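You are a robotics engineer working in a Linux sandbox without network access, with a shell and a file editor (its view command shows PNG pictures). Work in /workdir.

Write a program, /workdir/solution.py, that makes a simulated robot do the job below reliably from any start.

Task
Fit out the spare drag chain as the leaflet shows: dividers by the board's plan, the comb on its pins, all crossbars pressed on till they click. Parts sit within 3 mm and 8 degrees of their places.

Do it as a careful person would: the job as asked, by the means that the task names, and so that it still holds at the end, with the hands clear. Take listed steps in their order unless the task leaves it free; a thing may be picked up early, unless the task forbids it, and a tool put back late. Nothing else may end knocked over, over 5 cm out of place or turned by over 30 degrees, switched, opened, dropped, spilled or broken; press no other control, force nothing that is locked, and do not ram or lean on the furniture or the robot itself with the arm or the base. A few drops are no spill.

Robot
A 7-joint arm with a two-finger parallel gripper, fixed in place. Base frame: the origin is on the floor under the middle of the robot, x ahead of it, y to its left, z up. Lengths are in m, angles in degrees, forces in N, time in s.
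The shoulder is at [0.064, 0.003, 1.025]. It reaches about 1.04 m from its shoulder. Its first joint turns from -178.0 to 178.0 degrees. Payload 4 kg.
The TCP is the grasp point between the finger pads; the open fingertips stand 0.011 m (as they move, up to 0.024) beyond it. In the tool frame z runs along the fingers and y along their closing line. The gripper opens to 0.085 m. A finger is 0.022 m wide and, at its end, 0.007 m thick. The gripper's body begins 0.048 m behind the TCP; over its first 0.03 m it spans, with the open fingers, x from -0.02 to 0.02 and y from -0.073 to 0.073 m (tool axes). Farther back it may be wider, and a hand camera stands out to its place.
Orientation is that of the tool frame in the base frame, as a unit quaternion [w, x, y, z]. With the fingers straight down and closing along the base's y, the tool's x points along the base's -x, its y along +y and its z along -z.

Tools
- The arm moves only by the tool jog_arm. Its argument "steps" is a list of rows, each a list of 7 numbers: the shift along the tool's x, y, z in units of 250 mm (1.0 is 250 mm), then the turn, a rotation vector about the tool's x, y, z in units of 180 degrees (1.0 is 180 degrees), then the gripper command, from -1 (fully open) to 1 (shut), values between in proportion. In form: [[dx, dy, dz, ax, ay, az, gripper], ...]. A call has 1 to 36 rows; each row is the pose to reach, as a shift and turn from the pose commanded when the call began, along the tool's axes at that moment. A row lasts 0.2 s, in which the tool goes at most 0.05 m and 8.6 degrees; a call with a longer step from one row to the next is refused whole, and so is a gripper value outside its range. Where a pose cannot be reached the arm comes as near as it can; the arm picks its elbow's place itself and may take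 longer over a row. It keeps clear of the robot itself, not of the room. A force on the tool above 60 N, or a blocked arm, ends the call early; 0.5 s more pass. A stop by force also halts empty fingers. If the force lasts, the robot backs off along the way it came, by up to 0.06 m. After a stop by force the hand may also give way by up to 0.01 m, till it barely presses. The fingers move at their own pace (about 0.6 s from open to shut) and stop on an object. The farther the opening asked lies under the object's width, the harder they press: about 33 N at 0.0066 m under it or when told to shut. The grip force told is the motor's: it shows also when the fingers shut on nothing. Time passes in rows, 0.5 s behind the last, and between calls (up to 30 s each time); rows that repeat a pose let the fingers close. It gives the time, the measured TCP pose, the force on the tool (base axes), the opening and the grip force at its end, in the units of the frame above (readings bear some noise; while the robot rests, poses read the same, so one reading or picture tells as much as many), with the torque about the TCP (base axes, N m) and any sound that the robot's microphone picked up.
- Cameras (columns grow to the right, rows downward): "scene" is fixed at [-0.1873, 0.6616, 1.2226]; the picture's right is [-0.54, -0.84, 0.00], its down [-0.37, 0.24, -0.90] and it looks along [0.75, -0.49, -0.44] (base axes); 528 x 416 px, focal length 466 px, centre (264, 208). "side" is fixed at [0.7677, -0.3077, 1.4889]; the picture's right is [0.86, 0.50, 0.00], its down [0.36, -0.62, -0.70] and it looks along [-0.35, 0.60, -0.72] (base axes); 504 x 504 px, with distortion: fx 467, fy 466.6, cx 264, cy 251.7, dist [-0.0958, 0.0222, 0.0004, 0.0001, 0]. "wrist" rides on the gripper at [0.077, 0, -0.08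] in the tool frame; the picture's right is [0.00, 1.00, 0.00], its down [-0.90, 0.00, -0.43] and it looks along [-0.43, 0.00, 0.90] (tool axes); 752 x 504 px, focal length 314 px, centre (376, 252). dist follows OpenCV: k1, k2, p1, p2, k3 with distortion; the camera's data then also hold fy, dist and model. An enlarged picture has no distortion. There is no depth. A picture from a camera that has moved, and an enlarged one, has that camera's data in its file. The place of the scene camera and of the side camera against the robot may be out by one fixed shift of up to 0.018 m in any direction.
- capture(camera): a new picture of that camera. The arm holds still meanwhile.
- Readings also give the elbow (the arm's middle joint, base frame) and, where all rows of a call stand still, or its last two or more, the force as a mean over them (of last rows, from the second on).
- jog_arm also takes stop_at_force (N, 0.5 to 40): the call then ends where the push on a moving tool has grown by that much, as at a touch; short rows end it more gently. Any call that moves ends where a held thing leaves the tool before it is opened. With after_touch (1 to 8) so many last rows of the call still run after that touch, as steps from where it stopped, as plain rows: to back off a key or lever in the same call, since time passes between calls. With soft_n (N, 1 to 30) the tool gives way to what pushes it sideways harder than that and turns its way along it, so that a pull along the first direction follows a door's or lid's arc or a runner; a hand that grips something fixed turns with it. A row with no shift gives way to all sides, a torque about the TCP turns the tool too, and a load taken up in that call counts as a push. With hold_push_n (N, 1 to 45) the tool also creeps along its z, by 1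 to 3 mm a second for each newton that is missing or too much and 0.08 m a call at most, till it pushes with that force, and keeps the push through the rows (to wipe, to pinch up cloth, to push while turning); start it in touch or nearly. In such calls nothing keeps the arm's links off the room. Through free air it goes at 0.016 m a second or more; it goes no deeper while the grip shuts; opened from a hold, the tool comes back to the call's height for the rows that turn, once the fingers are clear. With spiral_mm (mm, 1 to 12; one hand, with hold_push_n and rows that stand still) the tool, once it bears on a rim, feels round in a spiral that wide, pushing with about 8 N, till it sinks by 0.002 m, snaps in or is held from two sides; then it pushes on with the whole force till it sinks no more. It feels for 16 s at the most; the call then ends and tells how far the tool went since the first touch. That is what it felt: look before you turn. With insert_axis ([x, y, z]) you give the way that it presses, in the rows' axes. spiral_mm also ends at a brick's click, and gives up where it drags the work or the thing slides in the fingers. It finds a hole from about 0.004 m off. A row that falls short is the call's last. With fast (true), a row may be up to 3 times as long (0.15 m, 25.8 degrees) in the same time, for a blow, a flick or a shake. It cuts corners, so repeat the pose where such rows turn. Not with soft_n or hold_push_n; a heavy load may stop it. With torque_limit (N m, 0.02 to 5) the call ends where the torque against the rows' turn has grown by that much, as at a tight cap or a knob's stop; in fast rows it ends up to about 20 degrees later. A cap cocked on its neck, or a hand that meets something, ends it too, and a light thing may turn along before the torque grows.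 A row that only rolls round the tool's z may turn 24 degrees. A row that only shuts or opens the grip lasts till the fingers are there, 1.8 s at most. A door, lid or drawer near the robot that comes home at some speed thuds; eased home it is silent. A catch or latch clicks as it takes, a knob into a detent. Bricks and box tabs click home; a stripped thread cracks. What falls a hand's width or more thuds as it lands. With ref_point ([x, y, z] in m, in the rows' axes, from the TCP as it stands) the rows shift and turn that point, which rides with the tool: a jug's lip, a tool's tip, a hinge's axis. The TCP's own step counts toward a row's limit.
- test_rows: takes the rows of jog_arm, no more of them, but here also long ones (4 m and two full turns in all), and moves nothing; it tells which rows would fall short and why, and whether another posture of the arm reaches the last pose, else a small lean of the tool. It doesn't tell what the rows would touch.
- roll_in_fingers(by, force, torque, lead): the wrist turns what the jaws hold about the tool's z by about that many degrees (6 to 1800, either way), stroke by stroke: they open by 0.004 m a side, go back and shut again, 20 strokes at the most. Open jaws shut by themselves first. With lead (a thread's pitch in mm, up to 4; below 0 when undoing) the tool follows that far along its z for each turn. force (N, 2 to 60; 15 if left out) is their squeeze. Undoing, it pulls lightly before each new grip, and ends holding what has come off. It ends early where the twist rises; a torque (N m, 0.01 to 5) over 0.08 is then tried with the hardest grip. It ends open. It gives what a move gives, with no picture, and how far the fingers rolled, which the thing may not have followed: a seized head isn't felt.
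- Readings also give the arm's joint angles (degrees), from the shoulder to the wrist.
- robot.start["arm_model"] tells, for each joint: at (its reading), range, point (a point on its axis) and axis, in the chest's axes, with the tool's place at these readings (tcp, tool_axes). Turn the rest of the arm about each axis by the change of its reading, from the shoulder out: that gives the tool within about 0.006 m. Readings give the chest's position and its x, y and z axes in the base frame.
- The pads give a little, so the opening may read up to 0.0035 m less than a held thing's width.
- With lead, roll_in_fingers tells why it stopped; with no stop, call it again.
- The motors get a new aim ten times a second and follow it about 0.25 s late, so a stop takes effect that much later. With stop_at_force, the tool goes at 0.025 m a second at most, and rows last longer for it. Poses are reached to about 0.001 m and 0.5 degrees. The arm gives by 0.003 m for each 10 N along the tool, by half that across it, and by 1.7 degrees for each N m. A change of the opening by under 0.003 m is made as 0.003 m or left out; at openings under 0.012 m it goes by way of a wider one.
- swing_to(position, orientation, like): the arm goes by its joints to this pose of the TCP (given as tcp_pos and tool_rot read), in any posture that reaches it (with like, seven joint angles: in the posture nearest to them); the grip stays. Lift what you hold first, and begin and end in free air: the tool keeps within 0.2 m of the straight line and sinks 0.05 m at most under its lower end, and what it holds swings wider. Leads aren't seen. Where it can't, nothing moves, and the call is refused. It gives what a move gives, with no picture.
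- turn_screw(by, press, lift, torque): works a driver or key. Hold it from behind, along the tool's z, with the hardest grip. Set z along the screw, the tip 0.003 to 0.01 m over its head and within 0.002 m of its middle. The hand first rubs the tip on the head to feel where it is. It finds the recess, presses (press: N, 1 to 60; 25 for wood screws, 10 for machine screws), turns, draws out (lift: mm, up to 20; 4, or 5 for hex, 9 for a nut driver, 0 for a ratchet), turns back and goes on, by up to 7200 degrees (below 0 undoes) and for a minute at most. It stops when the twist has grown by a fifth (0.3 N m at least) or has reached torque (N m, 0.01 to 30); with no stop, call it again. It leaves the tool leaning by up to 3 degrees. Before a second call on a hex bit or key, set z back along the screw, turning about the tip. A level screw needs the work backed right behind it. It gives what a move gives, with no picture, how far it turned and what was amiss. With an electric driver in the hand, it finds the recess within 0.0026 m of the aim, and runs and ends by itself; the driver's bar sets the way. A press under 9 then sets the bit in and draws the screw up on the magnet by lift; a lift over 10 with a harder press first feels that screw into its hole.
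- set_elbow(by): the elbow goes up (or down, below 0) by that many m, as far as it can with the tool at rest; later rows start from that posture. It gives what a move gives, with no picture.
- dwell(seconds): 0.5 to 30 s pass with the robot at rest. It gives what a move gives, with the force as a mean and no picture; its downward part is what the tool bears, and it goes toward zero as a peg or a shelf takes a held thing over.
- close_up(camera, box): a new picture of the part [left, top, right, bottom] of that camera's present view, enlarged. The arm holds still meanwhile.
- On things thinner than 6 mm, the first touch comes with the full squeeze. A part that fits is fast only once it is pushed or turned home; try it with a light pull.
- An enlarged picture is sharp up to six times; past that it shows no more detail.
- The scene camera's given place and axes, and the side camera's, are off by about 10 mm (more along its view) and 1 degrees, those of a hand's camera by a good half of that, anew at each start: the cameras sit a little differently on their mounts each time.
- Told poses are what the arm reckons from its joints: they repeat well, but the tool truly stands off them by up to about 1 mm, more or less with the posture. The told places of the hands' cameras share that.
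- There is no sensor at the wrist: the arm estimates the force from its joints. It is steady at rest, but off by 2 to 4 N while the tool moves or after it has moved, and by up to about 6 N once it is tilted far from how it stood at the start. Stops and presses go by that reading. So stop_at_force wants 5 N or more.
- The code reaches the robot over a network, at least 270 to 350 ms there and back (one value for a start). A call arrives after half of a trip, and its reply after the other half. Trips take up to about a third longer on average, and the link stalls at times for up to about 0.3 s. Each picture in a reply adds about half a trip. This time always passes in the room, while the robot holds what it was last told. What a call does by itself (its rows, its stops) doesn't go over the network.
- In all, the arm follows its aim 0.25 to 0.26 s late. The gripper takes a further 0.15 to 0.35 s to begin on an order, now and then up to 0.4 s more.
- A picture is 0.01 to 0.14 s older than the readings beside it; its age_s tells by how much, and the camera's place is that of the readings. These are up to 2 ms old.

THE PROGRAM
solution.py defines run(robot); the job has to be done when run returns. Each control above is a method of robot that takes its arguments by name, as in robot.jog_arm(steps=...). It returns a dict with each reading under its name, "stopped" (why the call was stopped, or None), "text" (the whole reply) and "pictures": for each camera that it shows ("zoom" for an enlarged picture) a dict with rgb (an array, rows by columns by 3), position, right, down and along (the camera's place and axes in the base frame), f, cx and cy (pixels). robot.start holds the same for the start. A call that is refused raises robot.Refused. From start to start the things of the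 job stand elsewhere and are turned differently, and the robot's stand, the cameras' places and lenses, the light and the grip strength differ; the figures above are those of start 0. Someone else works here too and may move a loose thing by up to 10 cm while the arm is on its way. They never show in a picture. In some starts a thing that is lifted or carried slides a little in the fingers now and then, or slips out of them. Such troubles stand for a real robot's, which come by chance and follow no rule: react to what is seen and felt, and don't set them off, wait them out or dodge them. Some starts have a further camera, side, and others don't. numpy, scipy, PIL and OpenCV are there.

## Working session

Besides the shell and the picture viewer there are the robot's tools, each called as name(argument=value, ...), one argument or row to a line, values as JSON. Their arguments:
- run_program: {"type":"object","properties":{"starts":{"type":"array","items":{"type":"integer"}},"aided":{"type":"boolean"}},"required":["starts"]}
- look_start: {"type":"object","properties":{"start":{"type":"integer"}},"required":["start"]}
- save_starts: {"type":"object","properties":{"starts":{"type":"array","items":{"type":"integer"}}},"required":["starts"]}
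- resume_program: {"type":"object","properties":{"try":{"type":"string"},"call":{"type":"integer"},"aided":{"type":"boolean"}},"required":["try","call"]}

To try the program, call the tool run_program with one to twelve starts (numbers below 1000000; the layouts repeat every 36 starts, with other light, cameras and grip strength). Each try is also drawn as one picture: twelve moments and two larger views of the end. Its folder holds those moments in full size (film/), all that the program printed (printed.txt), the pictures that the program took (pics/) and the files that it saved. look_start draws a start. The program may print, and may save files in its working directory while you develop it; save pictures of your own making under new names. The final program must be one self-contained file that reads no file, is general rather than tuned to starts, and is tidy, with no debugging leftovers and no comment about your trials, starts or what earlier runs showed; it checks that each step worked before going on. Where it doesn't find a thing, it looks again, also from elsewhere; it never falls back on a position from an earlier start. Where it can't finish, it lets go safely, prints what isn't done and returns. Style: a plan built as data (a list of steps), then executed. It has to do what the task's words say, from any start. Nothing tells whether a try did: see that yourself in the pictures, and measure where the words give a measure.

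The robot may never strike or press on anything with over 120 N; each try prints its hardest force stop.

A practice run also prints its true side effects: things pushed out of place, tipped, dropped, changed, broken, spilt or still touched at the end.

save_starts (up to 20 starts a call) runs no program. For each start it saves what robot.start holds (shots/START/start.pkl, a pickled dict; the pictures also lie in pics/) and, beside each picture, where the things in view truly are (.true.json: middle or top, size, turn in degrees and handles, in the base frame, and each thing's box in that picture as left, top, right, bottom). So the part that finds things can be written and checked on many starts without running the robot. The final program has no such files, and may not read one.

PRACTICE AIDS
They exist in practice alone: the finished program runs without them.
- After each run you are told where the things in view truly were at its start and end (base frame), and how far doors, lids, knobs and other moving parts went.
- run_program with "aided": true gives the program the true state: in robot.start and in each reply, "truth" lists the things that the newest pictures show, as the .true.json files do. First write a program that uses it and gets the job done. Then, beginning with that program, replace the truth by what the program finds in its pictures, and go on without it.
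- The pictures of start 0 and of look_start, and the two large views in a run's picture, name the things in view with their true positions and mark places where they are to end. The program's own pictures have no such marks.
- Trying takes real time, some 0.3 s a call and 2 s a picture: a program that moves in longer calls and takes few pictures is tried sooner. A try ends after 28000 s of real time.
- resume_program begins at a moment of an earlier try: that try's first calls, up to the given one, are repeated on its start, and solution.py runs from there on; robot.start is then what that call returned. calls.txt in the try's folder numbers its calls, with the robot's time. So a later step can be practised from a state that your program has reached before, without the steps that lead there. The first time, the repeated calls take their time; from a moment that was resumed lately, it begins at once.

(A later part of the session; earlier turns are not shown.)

```bash
cd /workdir && cat src/i_planner* src/j_job* src/z_run*
```

```text
# ---------------------------------------------------------------- choosing a move

MAX_LEAN = 62.0             # of the hand when it turns a part over
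SEATING_LEAN = 32.0         # of the hand over the chain
RELAY_COST, TURN_COST = 3.0, 12.0
FREE_PATCHES = ((-125, -85), (215, -80), (225, 10), (235, 90), (260, -90), (-125, -110), (40, -85))


@dataclass
class Move:
    """A part is gripped so and brought to `goal`, a pose in the base frame, in the seat."""
    cost: float
    grasp: Grasp = None
    seat: Seat = None
    goal: Pose = None


class Planner(Bench):
    """Weighs grasps and places by the hand's lean, the arm's strain and the firmness of the grip."""

    def effort(self, tool):
        strain = self.arm.strain(tool)
        return (lean_of(tool) / 25) ** 2 + 3 * strain ** 2 if strain < 1 else np.inf

    def backed_off(self, kind, grasp, pose, solids, opening):
        """The grasp, drawn back till the hand is clear with the part at this pose; None if it never is."""
        def is_clear(grasp):
            return self.clearance(pose @ grasp.tool, solids, grasp.width, opening) > 1.2

        if is_clear(grasp):
            return grasp
        for step in (16, 8, 4, 2, 1, 0.5):
            trial = grasp.drawn_back(step)
            if pad_area(kind, trial) >= 6 and not is_clear(trial):
                grasp = trial
        grasp = grasp.drawn_back(0.5)
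        return grasp if pad_area(kind, grasp) >= 6 else None

    def best_move(self, part, seats, max_lean, ceiling=70.0):
        """The cheapest grasp that works both where the part lies and at one of the (seat, cost) pairs."""
        kind, start = part.kind, part.pose
        standing = [other for other in self.others(part, DIVIDER) if abs(other.pose.R[2, 1]) < 0.5]
        solids = self.obstacles(part) + solids_of(standing).grown(vec(0, 4, 4))     # they tip at a touch
        goals = [(seat, self.kit @ seat.pose @ way, cost) for seat, cost in seats for way in kind.ways]
        grasps = [(cost + self.effort(start @ grasp.tool), grasp)
                  for grasp, cost in all_grasps(kind) if lean_of(start @ grasp.tool) < MAX_LEAN]
        best = Move(ceiling)
        for cost, grasp in sorted(grasps, key=lambda option: option[0]):
            tool = start @ grasp.tool
            cost += 6 * sum(np.linalg.norm(tool.p - miss.p) < 15 and misalignment(tool, miss) < 20
                            for miss in part.misses)
            grasp = cost < best.cost and self.backed_off(kind, grasp, start, solids, grasp.opening)
            if not grasp:
                continue
            least = cost + frailty(kind, grasp)
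            for seat, goal, extra in goals:
                if least + extra < best.cost and -goal.R[2] @ grasp.tool.R[:, 2] > np.cos(np.radians(max_lean)):
                    effort = self.effort(goal @ grasp.tool)
                    final = (least + extra + effort < best.cost
                             and self.backed_off(kind, grasp, goal, solids, grasp.release))
                    if final and cost + extra + effort + frailty(kind, final) < best.cost:
                        best = Move(cost + extra + effort + frailty(kind, final), final, seat, goal)
        return best

    def free_patches(self, part):
        """The two patches of the board that have the most room for the part."""
        solids, reach = solids_of(self.others(part)), part.kind.half[0] + 8
        ring = np.array([turn('z', angle) @ vec(radius, 0, 5)
                         for angle, radius in product(range(0, 360, 20), (0, reach / 2, reach))])
        return sorted(FREE_PATCHES, key=lambda patch: -min(solids.gap(self.kit(ring + (*patch, 0))), 20))[:2]

    def free_holders(self, part):
        solids = solids_of(self.others(part))
        return [seat for seat in HOLDER_SEATS if solids.gap(self.kit((*seat.pose.p[:2], 5))[None]) > 20]

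    def turning_effort(self, seat):
        """What it will take to pick a part up from this seat for a quarter turn toward upright."""
        pose, efforts = self.kit @ seat.pose, []
        for sign, lean in product((1, -1), (-45, 45)):
            y, z = sign * pose.R[:, 0], spin(lean * pose.R[:, 0]) @ -UP
            if seat.kind is DIVIDER or z @ pose.R[:, 2] < 0 or pose.R[2, 2] < -0.7:
                efforts.append(self.effort(Pose(pose.p, np.column_stack([np.cross(y, z), y, z]))))
        return min(efforts)

    def places_for_divider(self, part):
        """A divider is stood in a holder. One that lies flat is first laid on top of a holder,
        where slanting fingers have room to reach its edges."""
        places = []
        for holder in self.free_holders(part):
            top = Seat(DIVIDER, Pose((*holder.pose.p[:2], HOLDER_Z + DIVIDER.half[1]), ACROSS @ turn('x', 90)))
            places += [(holder, RELAY_COST), (top, RELAY_COST + TURN_COST + self.turning_effort(top))]
        return places

    def resting_places(self, part):
        """Where to lay the part down, as it lies or a quarter turn nearer to upright, and at what cost."""
        kind, places = part.kind, []
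        if kind is DIVIDER:
            return self.places_for_divider(part)
        roll = 90 * round(angle_between(part.pose.R[:, 2], UP) / 90)
        ends = [(roll, 0)] + [(roll - 90, short) for short in kind.short_by if roll]
        for patch, (end, short), yaw in product(self.free_patches(part), ends, range(0, 360, 30)):
            seat, settled = (Seat(kind, Pose((*patch, kind.height(R)), R))
                             for R in (turn('z', yaw) @ turn('x', angle) for angle in (end + short, end)))
            ahead = end and end / 90 * TURN_COST + self.turning_effort(settled)
            places.append((seat, RELAY_COST + short / 12 + ahead))
        return places

    def choose_part(self, seat):
        """Strays are cleared first. A seat close by a neighbour needs an upright hand, so a part in easy reach."""
        crowded = solids_of(self.fitted.values()).gap(self.kit(seat.pose.p)[None]) < 25

        def rank(part):
            distance = np.linalg.norm(part.pose.p - self.arm.shoulder)
            return part.failures // 2, not part.stray, distance if crowded or part.kind is not DIVIDER else -distance

        return min((part for part in self.loose if part.kind is seat.kind), key=rank, default=None)

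    def choose_move(self, part, seat):
        """Straight into the seat, or else to a place from which that is easier."""
        move = self.best_move(part, [(seat, 0.0)], SEATING_LEAN)
        if not move.grasp or move.cost > 2 * RELAY_COST and (part.stray or not part.laid_out):
            detour = self.best_move(part, self.resting_places(part), MAX_LEAN, move.cost)
            move = detour if detour.grasp else move
        if not move.grasp:
            raise Trouble(f'the {part.kind.name} cannot be gripped where it lies')
        return move


# ---------------------------------------------------------------- handling the parts

MAX_MOVES = 12              # for one seat
MAX_PRESS = 34.0            # N
FEEL_ROUND = ((0, 0), (0, 1.8), (0, -1.8), (1.8, 0), (-1.8, 0), (0, 3.6), (0, -3.6))


def way_out(tool):
    """Upward, in the plane of the pads."""
    return unit(UP - tool.R[2, 1] * tool.R[:, 1])


class Job(Planner):
    """The steps of the job. Each one checks its result and raises Trouble if it cannot get it."""

    def __init__(self, robot):
        super().__init__(robot)
        self.clicks_at_pick = 0

    # -- single moves

    def pick(self, part, move):
        arm, kind, grasp = self.arm, part.kind, move.grasp
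        tool, height = part.pose @ grasp.tool, 2 * kind.height(part.pose.R)
        above = tool.shifted((height + 22) * way_out(tool))
        arm.opening = grasp.opening
        self.travel(above)
        view = self.picture(part.pose.p, kind.half[0] + 15)
        pose, merit = fit_pose(kind, part.pose, [view], self.clutter(part), (1, 1, 0.3, 0.5, 0.5, 1), (2.5, 1.5))
        if merit < 0.45:
            raise Trouble(f'the {kind.name} is no longer where it was')
        shift = (pose.p - part.pose.p) * (1, 1, 0)
        tool = tool.shifted(shift)
        arm.settle_at(tool.shifted((height + 3) * way_out(tool)), 15.0)
        if height < 6:
            tool = tool.shifted(-1.2 * UP)          # the tips must reach right down beside a flat divider
        arm.go(tool, 5.0, stop_at_force=9)
        reached = np.linalg.norm(arm.tool.p - tool.p) < 2.5
        if reached:
            arm.set_opening(0.0)
        if not reached or not max(2.0, grasp.width - 3.6) < arm.width < grasp.width + 2.5:
            arm.set_opening(grasp.opening)
            arm.go(above, 15.0)
            part.misses.append(tool)
            raise Trouble(f'the fingers did not get hold of the {kind.name}')
        self.held, self.grasp = part, replace(grasp, tool=part.pose.shifted(shift).inv() @ tool)
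        self.clicks_at_pick = arm.clicks
        self.move(arm.aim.shifted(22 * UP), 8.0)

    def measure_hold(self):
        """See how the part sits in the fingers now; the pads leave it free in their plane only."""
        part, believed = self.held, self.arm.tool @ self.grasp.tool.inv()
        view = self.picture(believed.p, part.kind.half[0] + 14)
        clutter, pinched = self.clutter(part), np.abs(self.grasp.tool.R[:, 1])
        slack = np.concatenate([3.0 - 2.5 * pinched, 0.5 + 4.0 * pinched])
        pose, merit = fit_pose(part.kind, believed, [view], clutter, slack / 4, (3, 2, 1.2, 1.0))
        slid = fit_pose(part.kind, believed, [view], clutter, slack, (8, 5, 3, 2, 1.2, 1.0))
        if slid[1] > merit + 0.1:
            pose, merit = slid
        if abs(self.arm.width - self.grasp.width) > 4:
            raise Trouble(f'the {part.kind.name} has turned in the fingers')
        if merit > 0.5:
            self.grasp = replace(self.grasp, tool=pose.inv() @ self.arm.tool)

    def release(self):
        arm, part = self.arm, self.held
        arm.follow([arm.tool])
        part.pose, self.held = arm.tool @ self.grasp.tool.inv(), None
        arm.set_opening(self.grasp.release)
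        arm.go(arm.aim.shifted(40 * way_out(arm.tool)), 12.0)

    def place(self, seat, goal):
        """Lower the held part into the seat, feeling round if it lands on the rim, and let go."""
        arm, part = self.arm, self.held
        self.travel((goal @ self.grasp.tool).shifted((seat.depth + 14) * UP))
        for offset in FEEL_ROUND:
            self.measure_hold()
            tool = (goal @ self.grasp.tool).shifted(self.kit.R @ vec(*offset, 0))
            gap = self.clearance(tool, self.obstacles(), self.grasp.width, self.grasp.width)
            if gap < -1.5 or arm.strain(tool) > 1.1:
                raise Trouble(f'the {seat.kind.name} has shifted too far in the fingers')
            arm.settle_at(tool.shifted((seat.depth + 4) * UP), 10.0)
            self.check_hold()
            self.move(tool.shifted(-3.5 * UP), 2.0, pushing=True, stop_at_force=9)
            if arm.tool.p[2] - tool.p[2] < 3.0 or not seat.depth:
                part.stray, part.laid_out = False, seat.pose.R[2, 2] > 0.8
                return self.release()
            self.move(tool.shifted((seat.depth + 14) * UP), 10.0)
        raise Trouble(f'the {seat.kind.name} does not go into its place')

    def stand_in_holder(self):
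        self.move(self.arm.aim.shifted(25 * UP), 10.0)
        if self.held.kind is DIVIDER:
            self.measure_hold()
            goals = [(seat, self.kit @ seat.pose @ way) for seat in self.free_holders(self.held) for way in DIVIDER.ways]
            for seat, goal in sorted(goals, key=lambda option: self.effort(option[1] @ self.grasp.tool))[:1]:
                if lean_of(goal @ self.grasp.tool) < MAX_LEAN:
                    self.place(seat, goal)

    def lay_on_board(self):
        part, pose = self.held, self.arm.tool @ self.grasp.tool.inv()
        tool = self.arm.tool.shifted(self.kit((*self.free_patches(part)[0], part.kind.height(pose.R))) - pose.p)
        self.travel(tool.shifted(25 * UP))
        self.move(tool.shifted(-10 * UP), 4.0, pushing=True, stop_at_force=8)
        self.release()

    def set_down(self):
        """Empty the hand gently: a divider goes into a free holder if it can, all else onto the board."""
        part = self.held
        for way in (self.stand_in_holder, self.lay_on_board, self.release):
            if self.held:
                with suppress(Trouble):
                    way()
                part.stray = True

    def fetch(self, seat):
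        """The loose part that is to go into the seat, freshly measured."""
        kind = seat.kind
        for _ in range(4):
            part = self.choose_part(seat)
            if part and self.inspect(part):
                return part
            if part:
                self.loose.remove(part)
            self.follow_board()
            self.survey(kind, self.wide_views(), stray=True)
        raise Trouble(f'no loose {kind.name} is to be seen')

    def sits_in(self, part, seat):
        """A divider that leans by a few degrees goes on tipping, so it is held to a closer limit."""
        goal = self.kit @ seat.pose
        angle = min(misalignment(part.pose, goal @ way) for way in part.kind.ways)
        return np.linalg.norm(part.pose.p - goal.p) < 2.5 and angle < (4.0 if part.kind is DIVIDER else 6.5)

    def is_seen_in(self, seat):
        part, goal = self.fitted[seat], self.kit @ seat.pose
        views = self.two_views(goal, part.kind.half[0] + 15)
        part.pose, merit = fit_pose(part.kind, goal, views, self.clutter(part), (3, 3, 3, 5, 5, 5), (4, 3, 2, 1.2))
        return merit > 0.5 and self.sits_in(part, seat)

    def confirm(self, seat):
        """Look at the part in this seat; unless it sits right, it counts as loose again."""
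        if seat in self.fitted and not self.is_seen_in(seat):
            self.fitted[seat].stray = True
            self.loose.append(self.fitted.pop(seat))
        return seat in self.fitted

    def bring(self, part, seat):
        """Make one move with the part toward the seat."""
        if not self.sits_in(part, seat):
            move = self.choose_move(part, seat)
            self.pick(part, move)
            self.place(move.seat, move.goal)
            if move.seat is not seat:
                return
        self.loose.remove(part)
        self.fitted[seat] = part

    def press_on(self, bar):
        """Push a crossbar down with the shut fingertips, harder step by step; gives whether it clicked."""
        arm = self.arm
        top = bar.pose.p + (CROSSBAR.half[2] + tip_reach(0)) * UP
        tools = [Pose(top, self.kit.R @ turn('z', yaw) @ DOWN) for yaw in (0, 90, 180, 270)]
        tool = min((tool for tool in tools if self.clearance(tool, Solids([]), 0, 0) > 0), default=tools[3],
                   key=lambda tool: self.effort(tool) + abs(arm.heading(tool) - arm.heading(arm.aim)) / 200)
        arm.opening = 0.0
        self.travel(tool.shifted(15 * UP))
        arm.settle_at(tool.shifted(4 * UP), 10.0)
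        at_rest = arm.force[2]
        for depth in np.arange(8.0, 27.0, 2.5):
            if arm.clicks > self.clicks_at_pick or arm.force[2] - at_rest > MAX_PRESS:
                break
            arm.go(tool.shifted(-depth * UP), 3.0, pushing=True)
        arm.go(tool.shifted(25 * UP), 8.0)
        return arm.clicks > self.clicks_at_pick

    # -- the steps

    def get_bearings(self):
        """Find the board, the leaflet and the parts; gives the cells of the plan that take a divider."""
        hints = [spot_kit(View(picture), vec(300, 0, BENCH_HEIGHT), 750)
                 for picture in self.robot.start['pictures'].values()]
        score, hint = max(hints, key=lambda hint: hint[0])
        close, wide = self.locate_board(self.arm.bearing(hint((40, -80, 0)) if score > 0.5 else self.arm.tool.p))
        self.loose = [Part(DIVIDER, self.kit @ seat.pose, laid_out=True) for seat in HOLDER_SEATS]
        for kind in (COMB, CROSSBAR):
            self.survey(kind, wide)
        self.locate_leaflet()
        for _ in range(4):
            cells = read_cells(close, self.kit)
            if marked_cells(cells):
                return marked_cells(cells)
            self.uncover([cell for cell in CELLS if cells[cell] is None])
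            close, _ = self.label_views()
        raise Trouble("the board's plan cannot be read")

    def uncover(self, cells):
        """Lay aside the part that hides these cells of the plan."""
        points = self.kit([(CELL_U[link], CELL_V[row], 0) for link, row in cells] or [(0, 0, 0)])
        part = min(self.loose, key=lambda part: solids_of([part]).gap(points))
        if cells and solids_of([part]).gap(points) < 10 and self.inspect(part):
            move = self.best_move(part, self.resting_places(part), MAX_LEAN)
            if move.grasp:
                with suppress(Trouble):
                    self.pick(part, move)
                    self.place(move.seat, move.goal)
                self.set_down()

    def fit(self, seat):
        """See to it that a part sits right in the seat."""
        reason = f'the {seat.kind.name} will not sit right'
        for _ in range(MAX_MOVES):
            if self.confirm(seat):
                return
            part = self.fetch(seat)
            try:
                self.bring(part, seat)
            except Trouble as trouble:
                reason = trouble
                print(f'Trying again: {trouble}.')
                part.failures += 1
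                self.set_down()
                self.follow_board()
        if not self.confirm(seat):
            raise Trouble(reason)

    def press(self, seat):
        """Press the crossbar in this seat till it clicks; if it will not, lay it in afresh."""
        for _ in range(3):
            bar = self.fitted[seat]
            if self.press_on(bar):
                return
            print('Trying again: the crossbar did not click.')
            self.follow_board()
            self.loose.append(self.fitted.pop(seat))
            bar.stray = True
            with suppress(Trouble):
                if self.inspect(bar):
                    move = self.choose_move(bar, seat)
                    self.pick(bar, move)
                    self.place(move.seat, move.goal)
            self.set_down()
            self.fit(seat)
        raise Trouble('the crossbar does not click')

    def check(self, seat):
        if not self.is_seen_in(seat):
            self.follow_board()
            if not self.is_seen_in(seat):
                raise Trouble(f'a {seat.kind.name} is not seen to be in its place')

    def finish(self):
        """Leave the hand empty and well above the work."""
        with suppress(self.robot.Refused):
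            self.set_down()
        self.rise(self.kit.p[2] + 180 if self.kit else SEARCH_HEIGHT)


# ---------------------------------------------------------------- the plan

@dataclass
class Step:
    text: str
    action: object
    seat: Seat


def make_plan(cells):
    """The leaflet's steps, in its order, for the cells that the board's plan marks."""
    dividers = {(link, row): f"divider in link {link + 1}, {('near', 'far')[row]} slot" for link, row in cells}
    plan = [Step(text, Job.fit, SLOT_SEATS[cell]) for cell, text in dividers.items()]
    plan.append(Step('comb on its pins', Job.fit, COMB_SEAT))
    for link, seat in enumerate(NOTCH_SEATS):
        plan += [Step(f'{text}, checked before it is covered', Job.fit, SLOT_SEATS[cell])
                 for cell, text in dividers.items() if cell[0] == link]
        plan.append(Step(f'crossbar laid on link {link + 1}', Job.fit, seat))
        plan.append(Step(f'crossbar of link {link + 1} pressed till it clicks', Job.press, seat))
    plan.append(Step('comb checked', Job.fit, COMB_SEAT))
    plan += [Step(f'crossbar of link {link + 1} checked', Job.check, seat) for link, seat in enumerate(NOTCH_SEATS)]
    return plan


def run(robot):
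    job, plan = Job(robot), None
    try:
        plan = make_plan(job.get_bearings())
        while plan:
            plan[0].action(job, plan[0].seat)
            plan.pop(0)
        print('The drag chain is fitted out.')
    except (Trouble, robot.Refused) as trouble:
        print(f'Stopped: {trouble}. Not done:', '; '.join(step.text for step in plan) if plan else 'everything')
    job.finish()
```

```bash
cd /workdir && cat dev/hook.py build.sh && ls dev && grep -n -i "trying\|REACH\|Trouble" runs/022_start17/log.txt | head -40 && tail -60 runs/022_start17/log.txt
```

```text
# ======== development logging (not part of the final program)
import pickle as _pk, time as _tm, traceback as _tb
_LOG = open('log.txt', 'w'); _JL = open('joints.txt', 'w'); _VIEWS = []; _J = [None]; _T = [0.0]; _N = [0]; _TRUTH = []
np.set_printoptions(suppress=True, linewidth=200, precision=2)
def _log(*a): print(f'[{_N[0]} {_T[0]:.0f}s]', *a, file=_LOG, flush=True)
def _d(pose):
    j = _J[0]; q = j.kit.inv() @ pose if j and j.kit else pose
    return f'{q.p.round(1)} yaw {azimuth(q.R[:,0]):.1f} pitch {np.degrees(np.arcsin(np.clip(q.R[2,0],-1,1))):.1f} roll {azimuth(q.R[2,::-1]):.1f}'
def _tr(kind, p):
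    c = [t for t in _TRUTH if kind.name in t['name']]
    if not c: return ''
    t = min(c, key=lambda t: np.linalg.norm(1000 * np.array(t['centre']) - p)); k = _J[0].kit
    return f" |true-est {((1000*np.array(t['centre'])-p)@k.R).round(1)} yaw {wrap(t['yaw']-azimuth(k.R[:,0])):.0f} tilt {t['tilt']}"
class _Robot:
    def __init__(s, r): s._r = r; s.start = r.start; s.Refused = r.Refused
    def __getattr__(s, n):
        f = getattr(s._r, n)
        def g(**k):
            o = f(**k); _N[0] += 1; _T[0] = o.get('time_s', _T[0]); s.last = o
            if 'truth' in o and n == 'close_up': _TRUTH[:] = o['truth']
            if o.get('stopped') or 'out of reach' in o['text'] or o.get('heard'):
                _log('  !', n, o.get('stopped'), 'REACH' if 'out of reach' in o['text'] else '', o.get('heard'), 'F', np.round(o.get('contact_force'), 1), 'w', o.get('width'), 'J', np.round(o.get('joint angles')))
            if 'joint angles' in o and n != 'close_up': print(_N[0], n, np.round(o['joint angles']).astype(int), np.round(o['tcp_pos'], 3), np.round(o['elbow'], 2), file=_JL, flush=True)
            return o
        return g
def _wrap(owner, name, after=None, before=None):
    f = getattr(owner, name) if owner else globals()[name]
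    def g(*a, **k):
        m = before(*a, **k) if before else None
        r = f(*a, **k)
        if after: after(r, m, *a, **k)
        return r
    setattr(owner, name, g) if owner else globals().__setitem__(name, g)
def _pp(p): return (p.p, p.R)
def _pic(v, m, j, *a, **k):
    v.n = _N[0]
    _VIEWS.append(dict(n=_N[0], tool=_pp(j.arm.tool), width=j.arm.width, mount=_pp(j.mount), kit=j.kit and _pp(j.kit), truth=list(_TRUTH)))
_CALLS = []
def _fit(r, m, kind, guess, views, clutter, *a):
    _CALLS.append(dict(kind=kind.name, guess=_pp(guess), views=[v.n for v in views], solids=[(_pp(p), h) for p, h in clutter.solids.boxes], twins=[(_pp(p), h) for p, h in clutter.twins.boxes], args=a, pose=_pp(r[0]), merit=r[1], by=_tb.extract_stack()[-3].name))
    if _CALLS[-1]['by'] in ('pick', 'measure_hold', 'is_seen_in'):
        q = guess.inv() @ r[0]
        _log('   ', _CALLS[-1]['by'], kind.name, q.p.round(1), rotvec_of(q.R).round(1), f'merit {r[1]:.2f}', _tr(kind, r[0].p))
_wrap(Bench, 'picture', _pic); _wrap(None, 'fit_pose', _fit)
_wrap(None, 'fit_labels', lambda r, m, *a: _log('labels', r[0].p.round(1), round(azimuth(r[0].R[:, 0]), 2), r[1].p.round(1), rotvec_of(r[1].R), np.round(r[2], 2)))
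_wrap(None, 'read_cells', lambda r, m, *a: _log('cells', ''.join({True: 'Y', False: '.', None: '?'}[v] for v in r.values())))
_wrap(Bench, 'survey', lambda r, m, j, kind, v, **k: [_log('  survey', p.kind.name, _d(p.pose), _tr(p.kind, p.pose.p)) for p in j.loose if p.kind is kind])
_wrap(Bench, 'inspect', lambda r, m, j, p: _log('inspect', r, p.kind.name, _d(p.pose), np.array([c['merit'] for c in _CALLS[m:]]), _tr(p.kind, p.pose.p)), lambda *a: len(_CALLS))
def _cg(r, m, j, p, seat):
    g, goal = r.grasp, r.goal; a, b = p.pose @ g.tool, goal @ g.tool
    _log(f'    grasp cost {r.cost:.1f} w {g.width}/{g.opening} pad {pad_area(p.kind, g)} lean {lean_of(a):.0f}/{lean_of(b):.0f} head {j.arm.heading(a):.0f}/{j.arm.heading(b):.0f} strain {j.arm.strain(a):.1f}/{j.arm.strain(b):.1f} to {_d(goal)} cpu {_tm.process_time() - m:.1f}')
_wrap(Job, 'choose_move', _cg, lambda *a: _tm.process_time())
_wrap(Job, 'pick', lambda r, m, j, *a: _log('    picked w', j.arm.width, 'J', np.round(j.robot.last['joint angles'])))
def _go(r, m, arm, goal, *a, **k):
    if k.get('pushing'): _log('    push: over aim', ((arm.tool.p - goal.p) @ _J[0].kit.R).round(1), 'F', (arm.force @ _J[0].kit.R).round(1))
_wrap(Arm, 'go', _go)
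_wrap(Job, '__init__', lambda r, m, j, *a: _J.__setitem__(0, j))
_wrap(Trouble, '__init__', lambda r, m, t, *a: _log('TROUBLE', *a))
_wrap(None, 'spot_leaflet', lambda r, m, v, kit: _log('leaflet', round(r[0], 2), r[1].p.round(), round(azimuth(r[1].R[:, 0]), 1), _d(r[1])))
_wrap(None, 'ribs_seen', lambda r, m, *a: _log('    ribs', r and round(r, 1)))
for _n in ('fit', 'press'): _wrap(Job, _n, None, lambda j, seat, _n=_n: _log('STEP', _n, seat.kind.name, seat.pose.p.round()))
_run = run
def run(robot):
    try: _run(_Robot(robot))
    finally:
        _log('end cpu', round(_tm.process_time()))
        _pk.dump((_VIEWS, _CALLS), open('dev.pkl', 'wb'))
cat src/[a-z]_*.py > final.py; if [ "$1" = final ]; then cp final.py solution.py; else cat final.py dev/hook.py $@ > solution.py; fi; python3 -c "import ast;ast.parse(open('solution.py').read())"
ba.py
base.py
cache20.pkl
cache23.pkl
cache7.pkl
cache8.pkl
e1.py
e2.py
e3.py
e4.py
e5.py
e6.py
e7.py
e8.py
e9.py
hook.py
lib.py
mont.py
moved.py
o.py
off.py
refit.py
show.py
sumlog.py
t1.py
t10.py
t11.py
t12.py
t13.py
t14.py
t15.py
t16.py
t17.py
t2.py
t3.py
t4.py
t5.py
t6.py
t7.py
t8.py
t9.py
vis.py
x0.npy
184:[415 819s]   ! jog_arm None REACH None F [-2.9 -0.1  0. ] w 0.032 J [ 19.  81.   7.   2. -13.  94. -50.]
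185:[416 821s]   ! jog_arm None REACH None F [-0.9 -1.2  1.8] w 0.032 J [ 19.  81.   7.   2. -13.  95. -52.]
186:[417 822s]   ! jog_arm None REACH None F [-0.5 -0.6  2.8] w 0.032 J [ 19.  79.   7.   2. -13.  96. -53.]
190:[427 848s] TROUBLE a crossbar slipped out of the fingers
196:[456 918s] TROUBLE the crossbar cannot be gripped where it lies
200:[466 938s] TROUBLE the crossbar cannot be gripped where it lies
204:[476 958s] TROUBLE the crossbar cannot be gripped where it lies
208:[486 977s] TROUBLE the crossbar cannot be gripped where it lies
212:[496 996s] TROUBLE the crossbar cannot be gripped where it lies
216:[506 1015s] TROUBLE the crossbar cannot be gripped where it lies
220:[516 1034s] TROUBLE the crossbar cannot be gripped where it lies
224:[526 1053s] TROUBLE the crossbar cannot be gripped where it lies
228:[536 1072s] TROUBLE the crossbar cannot be gripped where it lies
232:[546 1092s] TROUBLE the crossbar cannot be gripped where it lies
236:[556 1111s] TROUBLE the crossbar cannot be gripped where it lies
238:[558 1116s] TROUBLE the crossbar cannot be gripped where it lies
[410 800s] STEP fit crossbar [109.  40.  53.]
[414 808s]     ribs 17.4
[414 808s] inspect True crossbar [251.6 173.6   2. ] yaw 125.1 pitch -7.5 roll 4.0 [0.95 0.95 0.43]  |true-est [-0.3  1.   1.1] yaw 35 tilt 9
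[414 808s]     grasp cost 9.6 w 16.0/32.0 pad 78 lean 28/35 head -125/75 strain 0.7/0.0 to [-125.  -85.    5.] yaw 0.0 pitch 0.0 roll 0.0 cpu 4.9
[415 819s]   ! jog_arm None REACH None F [-2.9 -0.1  0. ] w 0.032 J [ 19.  81.   7.   2. -13.  94. -50.]
[416 821s]   ! jog_arm None REACH None F [-0.9 -1.2  1.8] w 0.032 J [ 19.  81.   7.   2. -13.  95. -52.]
[417 822s]   ! jog_arm None REACH None F [-0.5 -0.6  2.8] w 0.032 J [ 19.  79.   7.   2. -13.  96. -53.]
[421 836s]     pick crossbar [-0.2  0.4 -0.2] [ 0.  -0.  -0.1] merit 0.97  |true-est [-0.1  1.4  1.2] yaw 35 tilt 9
[426 846s]     picked w 16.0 J [  14.   73.    4.   30.  -32.   70. -105.]
[427 848s]   ! jog_arm stopped in row 7: the held thing left the tool; the commanded pose is now the measured one  thud F [-1.3 -2.3  1.4] w 0.0 J [ 14.  78.   1.   9. -30.  95. -93.]
[427 848s] TROUBLE a crossbar slipped out of the fingers
[429 852s] labels [458.7 372.6 747.9] -45.1 [-4.8  3.2 -4.8] [-0.08  0.01 -0.1 ] [0.96]
[440 884s] labels [459.4 374.  749.8] -44.87 [-4.8  4.3 -6.5] [-0.09 -0.39 -0.39] [0.81 0.97 1.   0.93]
[448 901s] labels [459.9 373.8 748.8] -45.03 [-4.8  3.8 -5.7] [-0.1  -0.39 -0.23] [0.81 0.97 1.   0.92 0.55 0.88 0.96 0.53]
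[456 918s]     ribs 16.5
[456 918s] inspect True crossbar [224.3 167.8   0.1] yaw 151.9 pitch -6.0 roll 12.8 [0.   0.96 0.91 0.98 0.85 0.65]  |true-est [-0.3  1.5  2. ] yaw 61 tilt 12
[456 918s] TROUBLE the crossbar cannot be gripped where it lies
[458 922s] labels [459.3 374.1 748.6] -45.02 [-4.8  3.9 -5.7] [-0.1  -0.46 -0.24] [1.]
[466 938s]     ribs 14.2
[466 938s] inspect True crossbar [224.4 167.6   0.8] yaw 152.0 pitch -5.8 roll 12.9 [0.96 0.82 0.64 0.98 0.84 0.65]  |true-est [-0.4  1.7  1.4] yaw 61 tilt 12
[466 938s] TROUBLE the crossbar cannot be gripped where it lies
[468 943s] labels [459.3 373.2 748.9] -45.05 [-4.9  3.8 -5.7] [-0.25 -0.28 -0.21] [0.97]
[476 958s]     ribs 15.8
[476 958s] inspect True crossbar [224.5 167.7   0.6] yaw 152.0 pitch -5.9 roll 12.9 [0.97 0.83 0.65 0.99 0.87 0.66]  |true-est [-0.5  1.6  1.5] yaw 61 tilt 12
[476 958s] TROUBLE the crossbar cannot be gripped where it lies
[478 963s] labels [459.  373.5 748.9] -45.03 [-4.9  3.8 -5.7] [-0.23 -0.29 -0.21] [0.97]
[486 977s]     ribs 15.5
[486 977s] inspect True crossbar [224.4 167.6   0.8] yaw 152.0 pitch -5.9 roll 12.8 [0.97 0.85 0.65 0.98 0.88 0.65]  |true-est [-0.4  1.7  1.3] yaw 61 tilt 12
[486 977s] TROUBLE the crossbar cannot be gripped where it lies
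[488 982s] labels [459.  373.4 748.7] -45.05 [-4.9  3.8 -5.7] [-0.27 -0.27 -0.2 ] [0.97]
[496 996s]     ribs 15.8
[496 996s] inspect True crossbar [224.4 167.7   0.7] yaw 152.0 pitch -5.8 roll 13.0 [0.97 0.82 0.65 0.99 0.86 0.65]  |true-est [-0.4  1.6  1.4] yaw 61 tilt 12
[496 996s] TROUBLE the crossbar cannot be gripped where it lies
[498 1001s] labels [459.2 373.4 748.9] -45.05 [-4.9  3.8 -5.7] [-0.22 -0.29 -0.21] [0.97]
[506 1015s]     ribs 11.6
[506 1015s] inspect True crossbar [224.4 167.6   1.2] yaw 151.9 pitch -6.0 roll 12.6 [0.96 0.84 0.64 0.98 0.89 0.66]  |true-est [-0.4  1.7  1. ] yaw 61 tilt 12
[506 1015s] TROUBLE the crossbar cannot be gripped where it lies
[508 1020s] labels [459.1 373.4 749. ] -45.03 [-4.9  3.8 -5.7] [-0.23 -0.27 -0.2 ] [0.96]
[516 1034s]     ribs 15.4
[516 1034s] inspect True crossbar [224.5 167.6   1.1] yaw 151.9 pitch -6.0 roll 12.5 [0.97 0.85 0.65 0.98 0.89 0.66]  |true-est [-0.5  1.7  1. ] yaw 61 tilt 12
[516 1034s] TROUBLE the crossbar cannot be gripped where it lies
[518 1039s] labels [459.  373.5 748.8] -45.05 [-4.9  3.8 -5.7] [-0.24 -0.28 -0.21] [0.97]
[526 1053s]     ribs 14.1
[526 1053s] inspect True crossbar [224.4 167.8   0.7] yaw 152.0 pitch -5.9 roll 12.8 [0.97 0.84 0.64 0.98 0.88 0.66]  |true-est [-0.4  1.5  1.4] yaw 61 tilt 12
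[526 1053s] TROUBLE the crossbar cannot be gripped where it lies
[528 1058s] labels [459.1 373.4 749. ] -45.05 [-4.9  3.8 -5.7] [-0.26 -0.26 -0.2 ] [0.97]
[536 1072s]     ribs 17.6
[536 1072s] inspect True crossbar [224.4 167.6   1.4] yaw 151.9 pitch -6.0 roll 12.7 [0.97 0.84 0.65 0.97 0.91 0.66]  |true-est [-0.3  1.7  0.8] yaw 61 tilt 12
[536 1072s] TROUBLE the crossbar cannot be gripped where it lies
[538 1077s] labels [458.9 373.5 748.9] -45.05 [-4.9  3.8 -5.7] [-0.27 -0.26 -0.2 ] [0.97]
[546 1092s]     ribs 14.3
[546 1092s] inspect True crossbar [224.3 167.8   0.9] yaw 151.9 pitch -5.9 roll 12.8 [0.97 0.85 0.65 0.98 0.89 0.66]  |true-est [-0.3  1.5  1.2] yaw 61 tilt 12
[546 1092s] TROUBLE the crossbar cannot be gripped where it lies
[548 1096s] labels [459.2 373.6 749. ] -45.05 [-4.9  3.8 -5.7] [-0.23 -0.27 -0.2 ] [0.97]
[556 1111s]     ribs 15.7
[556 1111s] inspect True crossbar [224.3 167.7   1.1] yaw 151.9 pitch -5.9 roll 12.6 [0.97 0.84 0.65 0.98 0.89 0.66]  |true-est [-0.3  1.7  1.1] yaw 61 tilt 12
[556 1111s] TROUBLE the crossbar cannot be gripped where it lies
[558 1116s] labels [459.1 373.4 748.9] -45.04 [-4.9  3.8 -5.7] [-0.21 -0.26 -0.2 ] [0.97]
[558 1116s] TROUBLE the crossbar cannot be gripped where it lies
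[559 1118s] end cpu 61
```

```bash
cd /workdir && cat dev/off.py dev/t8.py; grep -n "leaflet" runs/022_start17/log.txt; sed -n 410,430p runs/022_start17/joints.txt; grep -n "^42[0-9] \|^41[0-9] " runs/022_start17/joints.txt
```

```text
exec(open('dev/lib.py').read())
class Fake:
    def __init__(s,i): s.start=pickle.load(open(f'shots/{i}/start.pkl','rb'))
def offline(i):
    j=Job(Fake(i)); j.kit=true_kit(i); j.loose=[]
    for t in things(i):
        for k in KINDS:
            if k.name in t['name']:
                R=turn('z',t['yaw']+(0 if k is DIVIDER or t['tilt']>60 else 90)); p=1000*np.array(t['centre']); q=j.kit.inv()(p)
                if t['tilt']>60: R=R@turn('x',90)
                elif t['tilt']>3:
                    n=vec(1,0,0) if abs(q[0])-310>abs(q[1])-150 else vec(0,np.sign(q[1]),0)
                    R=spin(t['tilt']*np.cross(UP,j.kit.R@n))@R
                j.loose.append(Part(k,Pose(p,R),laid_out=k is DIVIDER))
        if 'leaflet' in t['name'] or 'card' in t['name']: print('',end='')
    return j
def show(j,p,r):
    if not r: return 'NONE'
    g,goal=r.grasp,r.goal; a,b=p.pose@g.tool,goal@g.tool; q=j.kit.inv()@goal
    return f'c {r.cost:.1f} w {g.width}/{g.opening} pad {pad_area(p.kind,g)} lean {lean_of(a):.0f}/{lean_of(b):.0f} head {j.arm.heading(a):.0f}/{j.arm.heading(b):.0f} strain {j.arm.strain(a):.1f}/{j.arm.strain(b):.1f} to {q.p.round()} yaw {azimuth(q.R[:,0]):.0f} roll {azimuth(q.R[2,::-1]):.0f}'
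exec(open('dev/off.py').read())
for i in map(int,sys.argv[1:]) if sys.argv[1:] else range(36):
    j=offline(i)
    for seat in [SLOT_SEATS[c] for c in [(0,0),(0,1),(2,1),(3,0),(5,0),(5,1)]]+([] if os.environ.get('DIV') else [COMB_SEAT]+NOTCH_SEATS):
        p=j.choose_part(seat)
        for n in range(5):
            t=time.time()
            try: r=j.choose_move(p,seat)
            except Trouble: print(i,p.kind.name,desc(j.kit,p.pose),'NONE'); break
            if n or r.cost>3 or r.seat is not seat or (os.environ.get('DIV') and seat.pose.p[1]>45 and p.kind is DIVIDER and abs(seat.pose.p[0])>100): print(i,p.kind.name,desc(j.kit,p.pose),show(j,p,r),f'{time.time()-t:.1f}s')
            if r.seat is seat: break
            roll=90*round(azimuth(r.goal.R[2,::-1])/90); R=turn('z',azimuth(r.goal.R[:,0]))@turn('x',roll)
            p.pose=Pose((*r.goal.p[:2],j.kit.p[2]+p.kind.height(R)),R)
        j.loose.remove(p); j.fitted[seat]=Part(p.kind,j.kit@seat.pose)
10:[21 65s] leaflet 0.51 [544. 570. 739.] -51.1 [-79.6 198.4  -9. ] yaw -6.0 pitch 0.0 roll 62.0
311:411 jog_arm [27 54 -3 63 18 47 33] [0.71 0.29 0.84] [0.36 0.15 1.27]
312:413 jog_arm [  0  66 -24  46  -7  63  47] [0.74 0.24 0.83] [ 0.44 -0.01  1.2 ]
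313:415 jog_arm [ 19  81   7   2 -13  94 -50] [0.75 0.28 0.82] [0.45 0.13 1.09]
314:416 jog_arm [ 19  81   7   2 -13  95 -52] [0.75 0.28 0.82] [0.46 0.13 1.09]
315:417 jog_arm [ 19  79   7   2 -13  96 -53] [0.74 0.28 0.84] [0.45 0.13 1.1 ]
316:418 jog_arm [ 21  21   5  69  -9  88 -48] [0.51 0.18 1.11] [0.2  0.05 1.42]
317:419 swing_to [21 15 -1 78  0 77  0] [0.51 0.18 1.11] [0.17 0.03 1.43]
318:420 jog_arm [  14   74    4   26  -32   75 -107] [0.76 0.3  0.82] [0.45 0.09 1.14]
319:422 jog_arm [  14   74    4   28  -32   73 -106] [0.76 0.3  0.8 ] [0.46 0.09 1.14]
320:423 jog_arm [  14   75    3   31  -32   69 -104] [0.76 0.3  0.77] [0.46 0.09 1.13]
321:424 jog_arm [  14   75    3   31  -32   69 -104] [0.76 0.3  0.77] [0.46 0.09 1.13]
322:425 jog_arm [  14   75    3   31  -32   69 -104] [0.76 0.3  0.77] [0.46 0.09 1.13]
323:426 jog_arm [  14   73    4   30  -32   70 -105] [0.76 0.3  0.8 ] [0.45 0.09 1.14]
324:427 jog_arm [ 14  78   1   9 -30  95 -93] [0.71 0.32 0.85] [0.46 0.1  1.11]
325:428 jog_arm [  63   37   19   87    1   63 -115] [0.41 0.34 0.89] [0.18 0.22 1.36]
```

```bash
cd /workdir && sed -n 20,75p runs/022_start35/log.txt
```

```text
[46 105s]     is_seen_in divider [ 0.3 -0.1  0.3] [-1.   0.6 -0.4] merit 0.95  |true-est [ 0.1 -0.7 -1.1] yaw -0 tilt 0
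[46 105s] STEP fit divider [-109.   51.   30.]
[50 113s] inspect True divider [-215.2  -80.5   15.9] yaw -0.4 pitch -0.6 roll -1.3 [0.91 0.91 0.24]  |true-est [ 0.4 -0.1 -1. ] yaw -0 tilt 0
[50 113s]     grasp cost 2.9 w 24.0/40.0 pad 84 lean 1/0 head -16/-4 strain 0.0/0.0 to [-109.1   51.    29.7] yaw -0.0 pitch 0.0 roll 0.0 cpu 1.3
[52 121s]     pick divider [-0.2  0.2 -0. ] [ 0.  -0.1  0.1] merit 0.98  |true-est [ 0.6 -0.3 -1. ] yaw -0 tilt 0
[59 132s]     picked w 24.1 J [ 53.  47. -13.  83.  11.  52. -24.]
[61 135s]     measure_hold divider [-0.  -0.2  0.5] [-0.3 -0.  -0. ] merit 0.73  |true-est [-0.3 -0.7 -0.8] yaw 1 tilt 2
[61 135s]     measure_hold divider [0.  0.3 2.6] [ 3.3 -0.4 -0. ] merit 0.80  |true-est [-0.3 -1.3 -3. ] yaw 1 tilt 2
[65 142s]   ! jog_arm stopped in row 8: the force on the tool changed by as much as was asked; the commanded pose now lies on the row's line, as far along as the tool got  None F [-0.2 -0.1  0.3] w 0.0241 J [ 44.  60. -12.  54.  11.  66.  -9.]
[65 142s]     push: over aim [-0.1  1.4 10. ] F [-0.1 -0.2  0.3]
[67 143s]     measure_hold divider [-0.1  0.5 -0. ] [ 0.1 -0.  -0. ] merit 0.72  |true-est [ 0.2 -1.2 -1.2] yaw -0 tilt 1
[67 143s]     measure_hold divider [-0.3  1.1  2.6] [ 4.7 -0.1  0. ] merit 0.84  |true-est [ 0.4 -1.8 -3.8] yaw -0 tilt 1
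[71 150s]   ! jog_arm stopped in row 8: the force on the tool changed by as much as was asked; the commanded pose now lies on the row's line, as far along as the tool got  None F [-0.4 -0.5  1.7] w 0.0241 J [ 44.  65. -12.  44.  10.  76.  -8.]
[71 150s]     push: over aim [ 0.2 -0.   6.6] F [ 0.1 -0.6  1.7]
[73 152s]     measure_hold divider [-0.1  0.1  0.3] [-0.1 -0.   0. ] merit 0.74  |true-est [-0.  -2.2 -3.8] yaw -0 tilt 3
[73 152s]     measure_hold divider [-0.2  1.9  2.9] [0.7 0.  0. ] merit 0.83  |true-est [ 0.1 -4.  -6.3] yaw -0 tilt 3
[77 158s]   ! jog_arm stopped in row 6: the force on the tool changed by as much as was asked; the commanded pose now lies on the row's line, as far along as the tool got  None F [-1.2  0.2  2.1] w 0.0241 J [ 44.  64. -12.  45.  10.  76.  -8.]
[77 158s]     push: over aim [ 0.7  0.9 12.9] F [-1.  -0.7  2.1]
[79 159s]     measure_hold divider [ 0.1 -0.1 -0.4] [0.3 0.  0. ] merit 0.80  |true-est [ 1.  -1.1 -3. ] yaw 1 tilt 3
[79 159s]     measure_hold divider [ 0.2 -0.5 -0.5] [1.6 0.1 0. ] merit 0.82  |true-est [ 0.9 -0.7 -2.9] yaw 1 tilt 3
[83 166s]   ! jog_arm stopped in row 6: the force on the tool changed by as much as was asked; the commanded pose now lies on the row's line, as far along as the tool got  None F [-0.7 -1.1  0.6] w 0.0241 J [ 44.  64. -12.  45.  10.  76.  -8.]
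[83 166s]     push: over aim [-0.1 -0.2 12.5] F [ 0.3 -1.3  0.6]
[85 167s]     measure_hold divider [-0.  -0.3  0.2] [-0. -0.  0.] merit 0.82  |true-est [ 0.7 -1.7 -3.5] yaw -0 tilt 4
[85 167s]     measure_hold divider [ 0.1 -0.9  0.1] [ 2.  -0.3  0. ] merit 0.84  |true-est [ 0.6 -1.2 -3.4] yaw -0 tilt 4
[89 173s]   ! jog_arm stopped in row 6: the force on the tool changed by as much as was asked; the commanded pose now lies on the row's line, as far along as the tool got  None F [-0.1 -1.3  0.7] w 0.0241 J [ 45.  65. -12.  44.  10.  77.  -8.]
[89 173s]     push: over aim [-1.1  0.5 12.7] F [ 0.8 -1.   0.7]
[91 175s]     measure_hold divider [-0.   0.   0.1] [-0.  0.  0.] merit 0.78  |true-est [ 0.1 -1.3 -3.9] yaw -0 tilt 3
[91 175s]     measure_hold divider [-0.1  0.7  1.2] [0.5 0.2 0. ] merit 0.76  |true-est [ 0.3 -2.  -5. ] yaw -0 tilt 3
[95 181s]   ! jog_arm stopped in row 6: the force on the tool changed by as much as was asked; the commanded pose now lies on the row's line, as far along as the tool got  None F [-0.4 -0.9  1.4] w 0.0241 J [ 45.  65. -11.  42.  10.  78.  -8.]
[95 181s]     push: over aim [-0.2  1.  12.6] F [ 0.4 -0.9  1.4]
[97 183s]     measure_hold divider [ 0.  -0.1  0.2] [ 0.4 -0.   0. ] merit 0.81  |true-est [-0.4 -1.9 -4.3] yaw 1 tilt 3
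[97 183s]     measure_hold divider [0.1 0.1 0.8] [ 1.8 -0.   0. ] merit 0.80  |true-est [-0.5 -2.1 -4.8] yaw 1 tilt 3
[101 189s]   ! jog_arm stopped in row 5: the force on the tool changed by as much as was asked; the commanded pose now lies on the row's line, as far along as the tool got  None F [-0.8  0.   2.5] w 0.0241 J [ 45.  65. -12.  44.  10.  77.  -8.]
[101 189s]     push: over aim [ 0.4  0.4 13. ] F [-0.6 -0.6  2.5]
[102 190s] TROUBLE the divider does not go into its place
[104 192s]     measure_hold divider [ 0.2 -0.5  0. ] [0. 0. 0.] merit 0.43  |true-est [-0.2 -0.8 -3.9] yaw -0 tilt 4
[104 192s]     measure_hold divider [ 0.3 -0.8 -4.8] [ 0.9  0.1 -0. ] merit 0.94  |true-est [-0.3 -0.5  0.9] yaw -0 tilt 4
[106 195s]     measure_hold divider [-0.1  0.   0.4] [ 0.2 -0.   0. ] merit 0.65  |true-est [ 0.4 -0.8  0.2] yaw -0 tilt 5
[106 195s]     measure_hold divider [-0.2  0.1  1.9] [-6.  -0.1  0. ] merit 0.92  |true-est [ 0.5 -0.9 -1.2] yaw -0 tilt 5
[110 202s]     push: over aim [-0.   0.1  3.9] F [ 1.5 -1.2  7.4]
[115 210s] labels [530.8 375.4 749.3] -44.97 [ 1.  -0.5 -5.1] [-0.82 -0.12  0.31] [0.96]
[123 225s] inspect True divider [-215.2  -79.9   15.3] yaw -0.2 pitch -0.0 roll -0.0 [0.95 0.95 0.25 0.95 0.95 0.24]  |true-est [ 0.4 -0.7 -0.4] yaw -0 tilt 0
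[123 225s]     grasp cost 2.9 w 24.0/40.0 pad 84 lean 0/0 head -16/-4 strain 0.0/0.0 to [-109.1   51.    29.7] yaw -0.0 pitch 0.0 roll 0.0 cpu 1.0
[125 229s]     pick divider [ 0.  -0.1  0. ] [ 0.  -0.   0.1] merit 0.99  |true-est [ 0.4 -0.6 -0.5] yaw -0 tilt 0
[132 241s]     picked w 24.1 J [ 78.  48.  30.  86. -28.  54.   6.]
[134 244s]     measure_hold divider [-0.1 -0.8  0.8] [-0.5  0.   0. ] merit 0.73  |true-est [-0.4 -0.1 -0.5] yaw -0 tilt 0
[134 244s]     measure_hold divider [-0.2 -0.5  1.8] [0.7 0.1 0.1] merit 0.77  |true-est [-0.2 -0.3 -1.5] yaw -0 tilt 0
[138 251s]     push: over aim [-0.   0.4  3.9] F [ 0.6 -0.3  6.9]
[145 262s]     is_seen_in divider [0.4 0.2 0.1] [-0.7  0.4 -0.6] merit 0.96  |true-est [ 0.1 -0.3 -1. ] yaw -0 tilt 0
[145 262s] STEP fit divider [-22.  51.  30.]
[149 268s] inspect True divider [-214.9   89.9   15.2] yaw -0.2 pitch 0.2 roll 0.1 [0.98 0.98 0.21]  |true-est [ 0.2 -0.8 -0.3] yaw -0 tilt 0
[149 268s]     grasp cost 0.7 w 4.0/20.0 pad 446 lean 10/10 head 78/94 strain 0.3/0.0 to [-21.8  51.   29.7] yaw -0.0 pitch 0.0 roll 0.0 cpu 0.1
[151 274s]     pick divider [0.  0.1 0. ] [-0.  0. -0.] merit 0.88  |true-est [ 0.2 -0.9 -0.4] yaw -0 tilt 0
[158 286s]     picked w 4.0 J [ 57.  68.  16.  37. -25.  76.  90.]
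[160 289s]     measure_hold divider [-0.2  0.2 -0.2] [-0.   0.1 -0. ] merit 0.49  |true-est [ 0.3  0.3 -2.3] yaw -0 tilt 0
[160 289s]     measure_hold divider [-0.7  0.6 -1.5] [-0.4 -3.3  0.3] merit 0.87  |true-est [ 0.8 -0.1 -1.1] yaw -0 tilt 0
```

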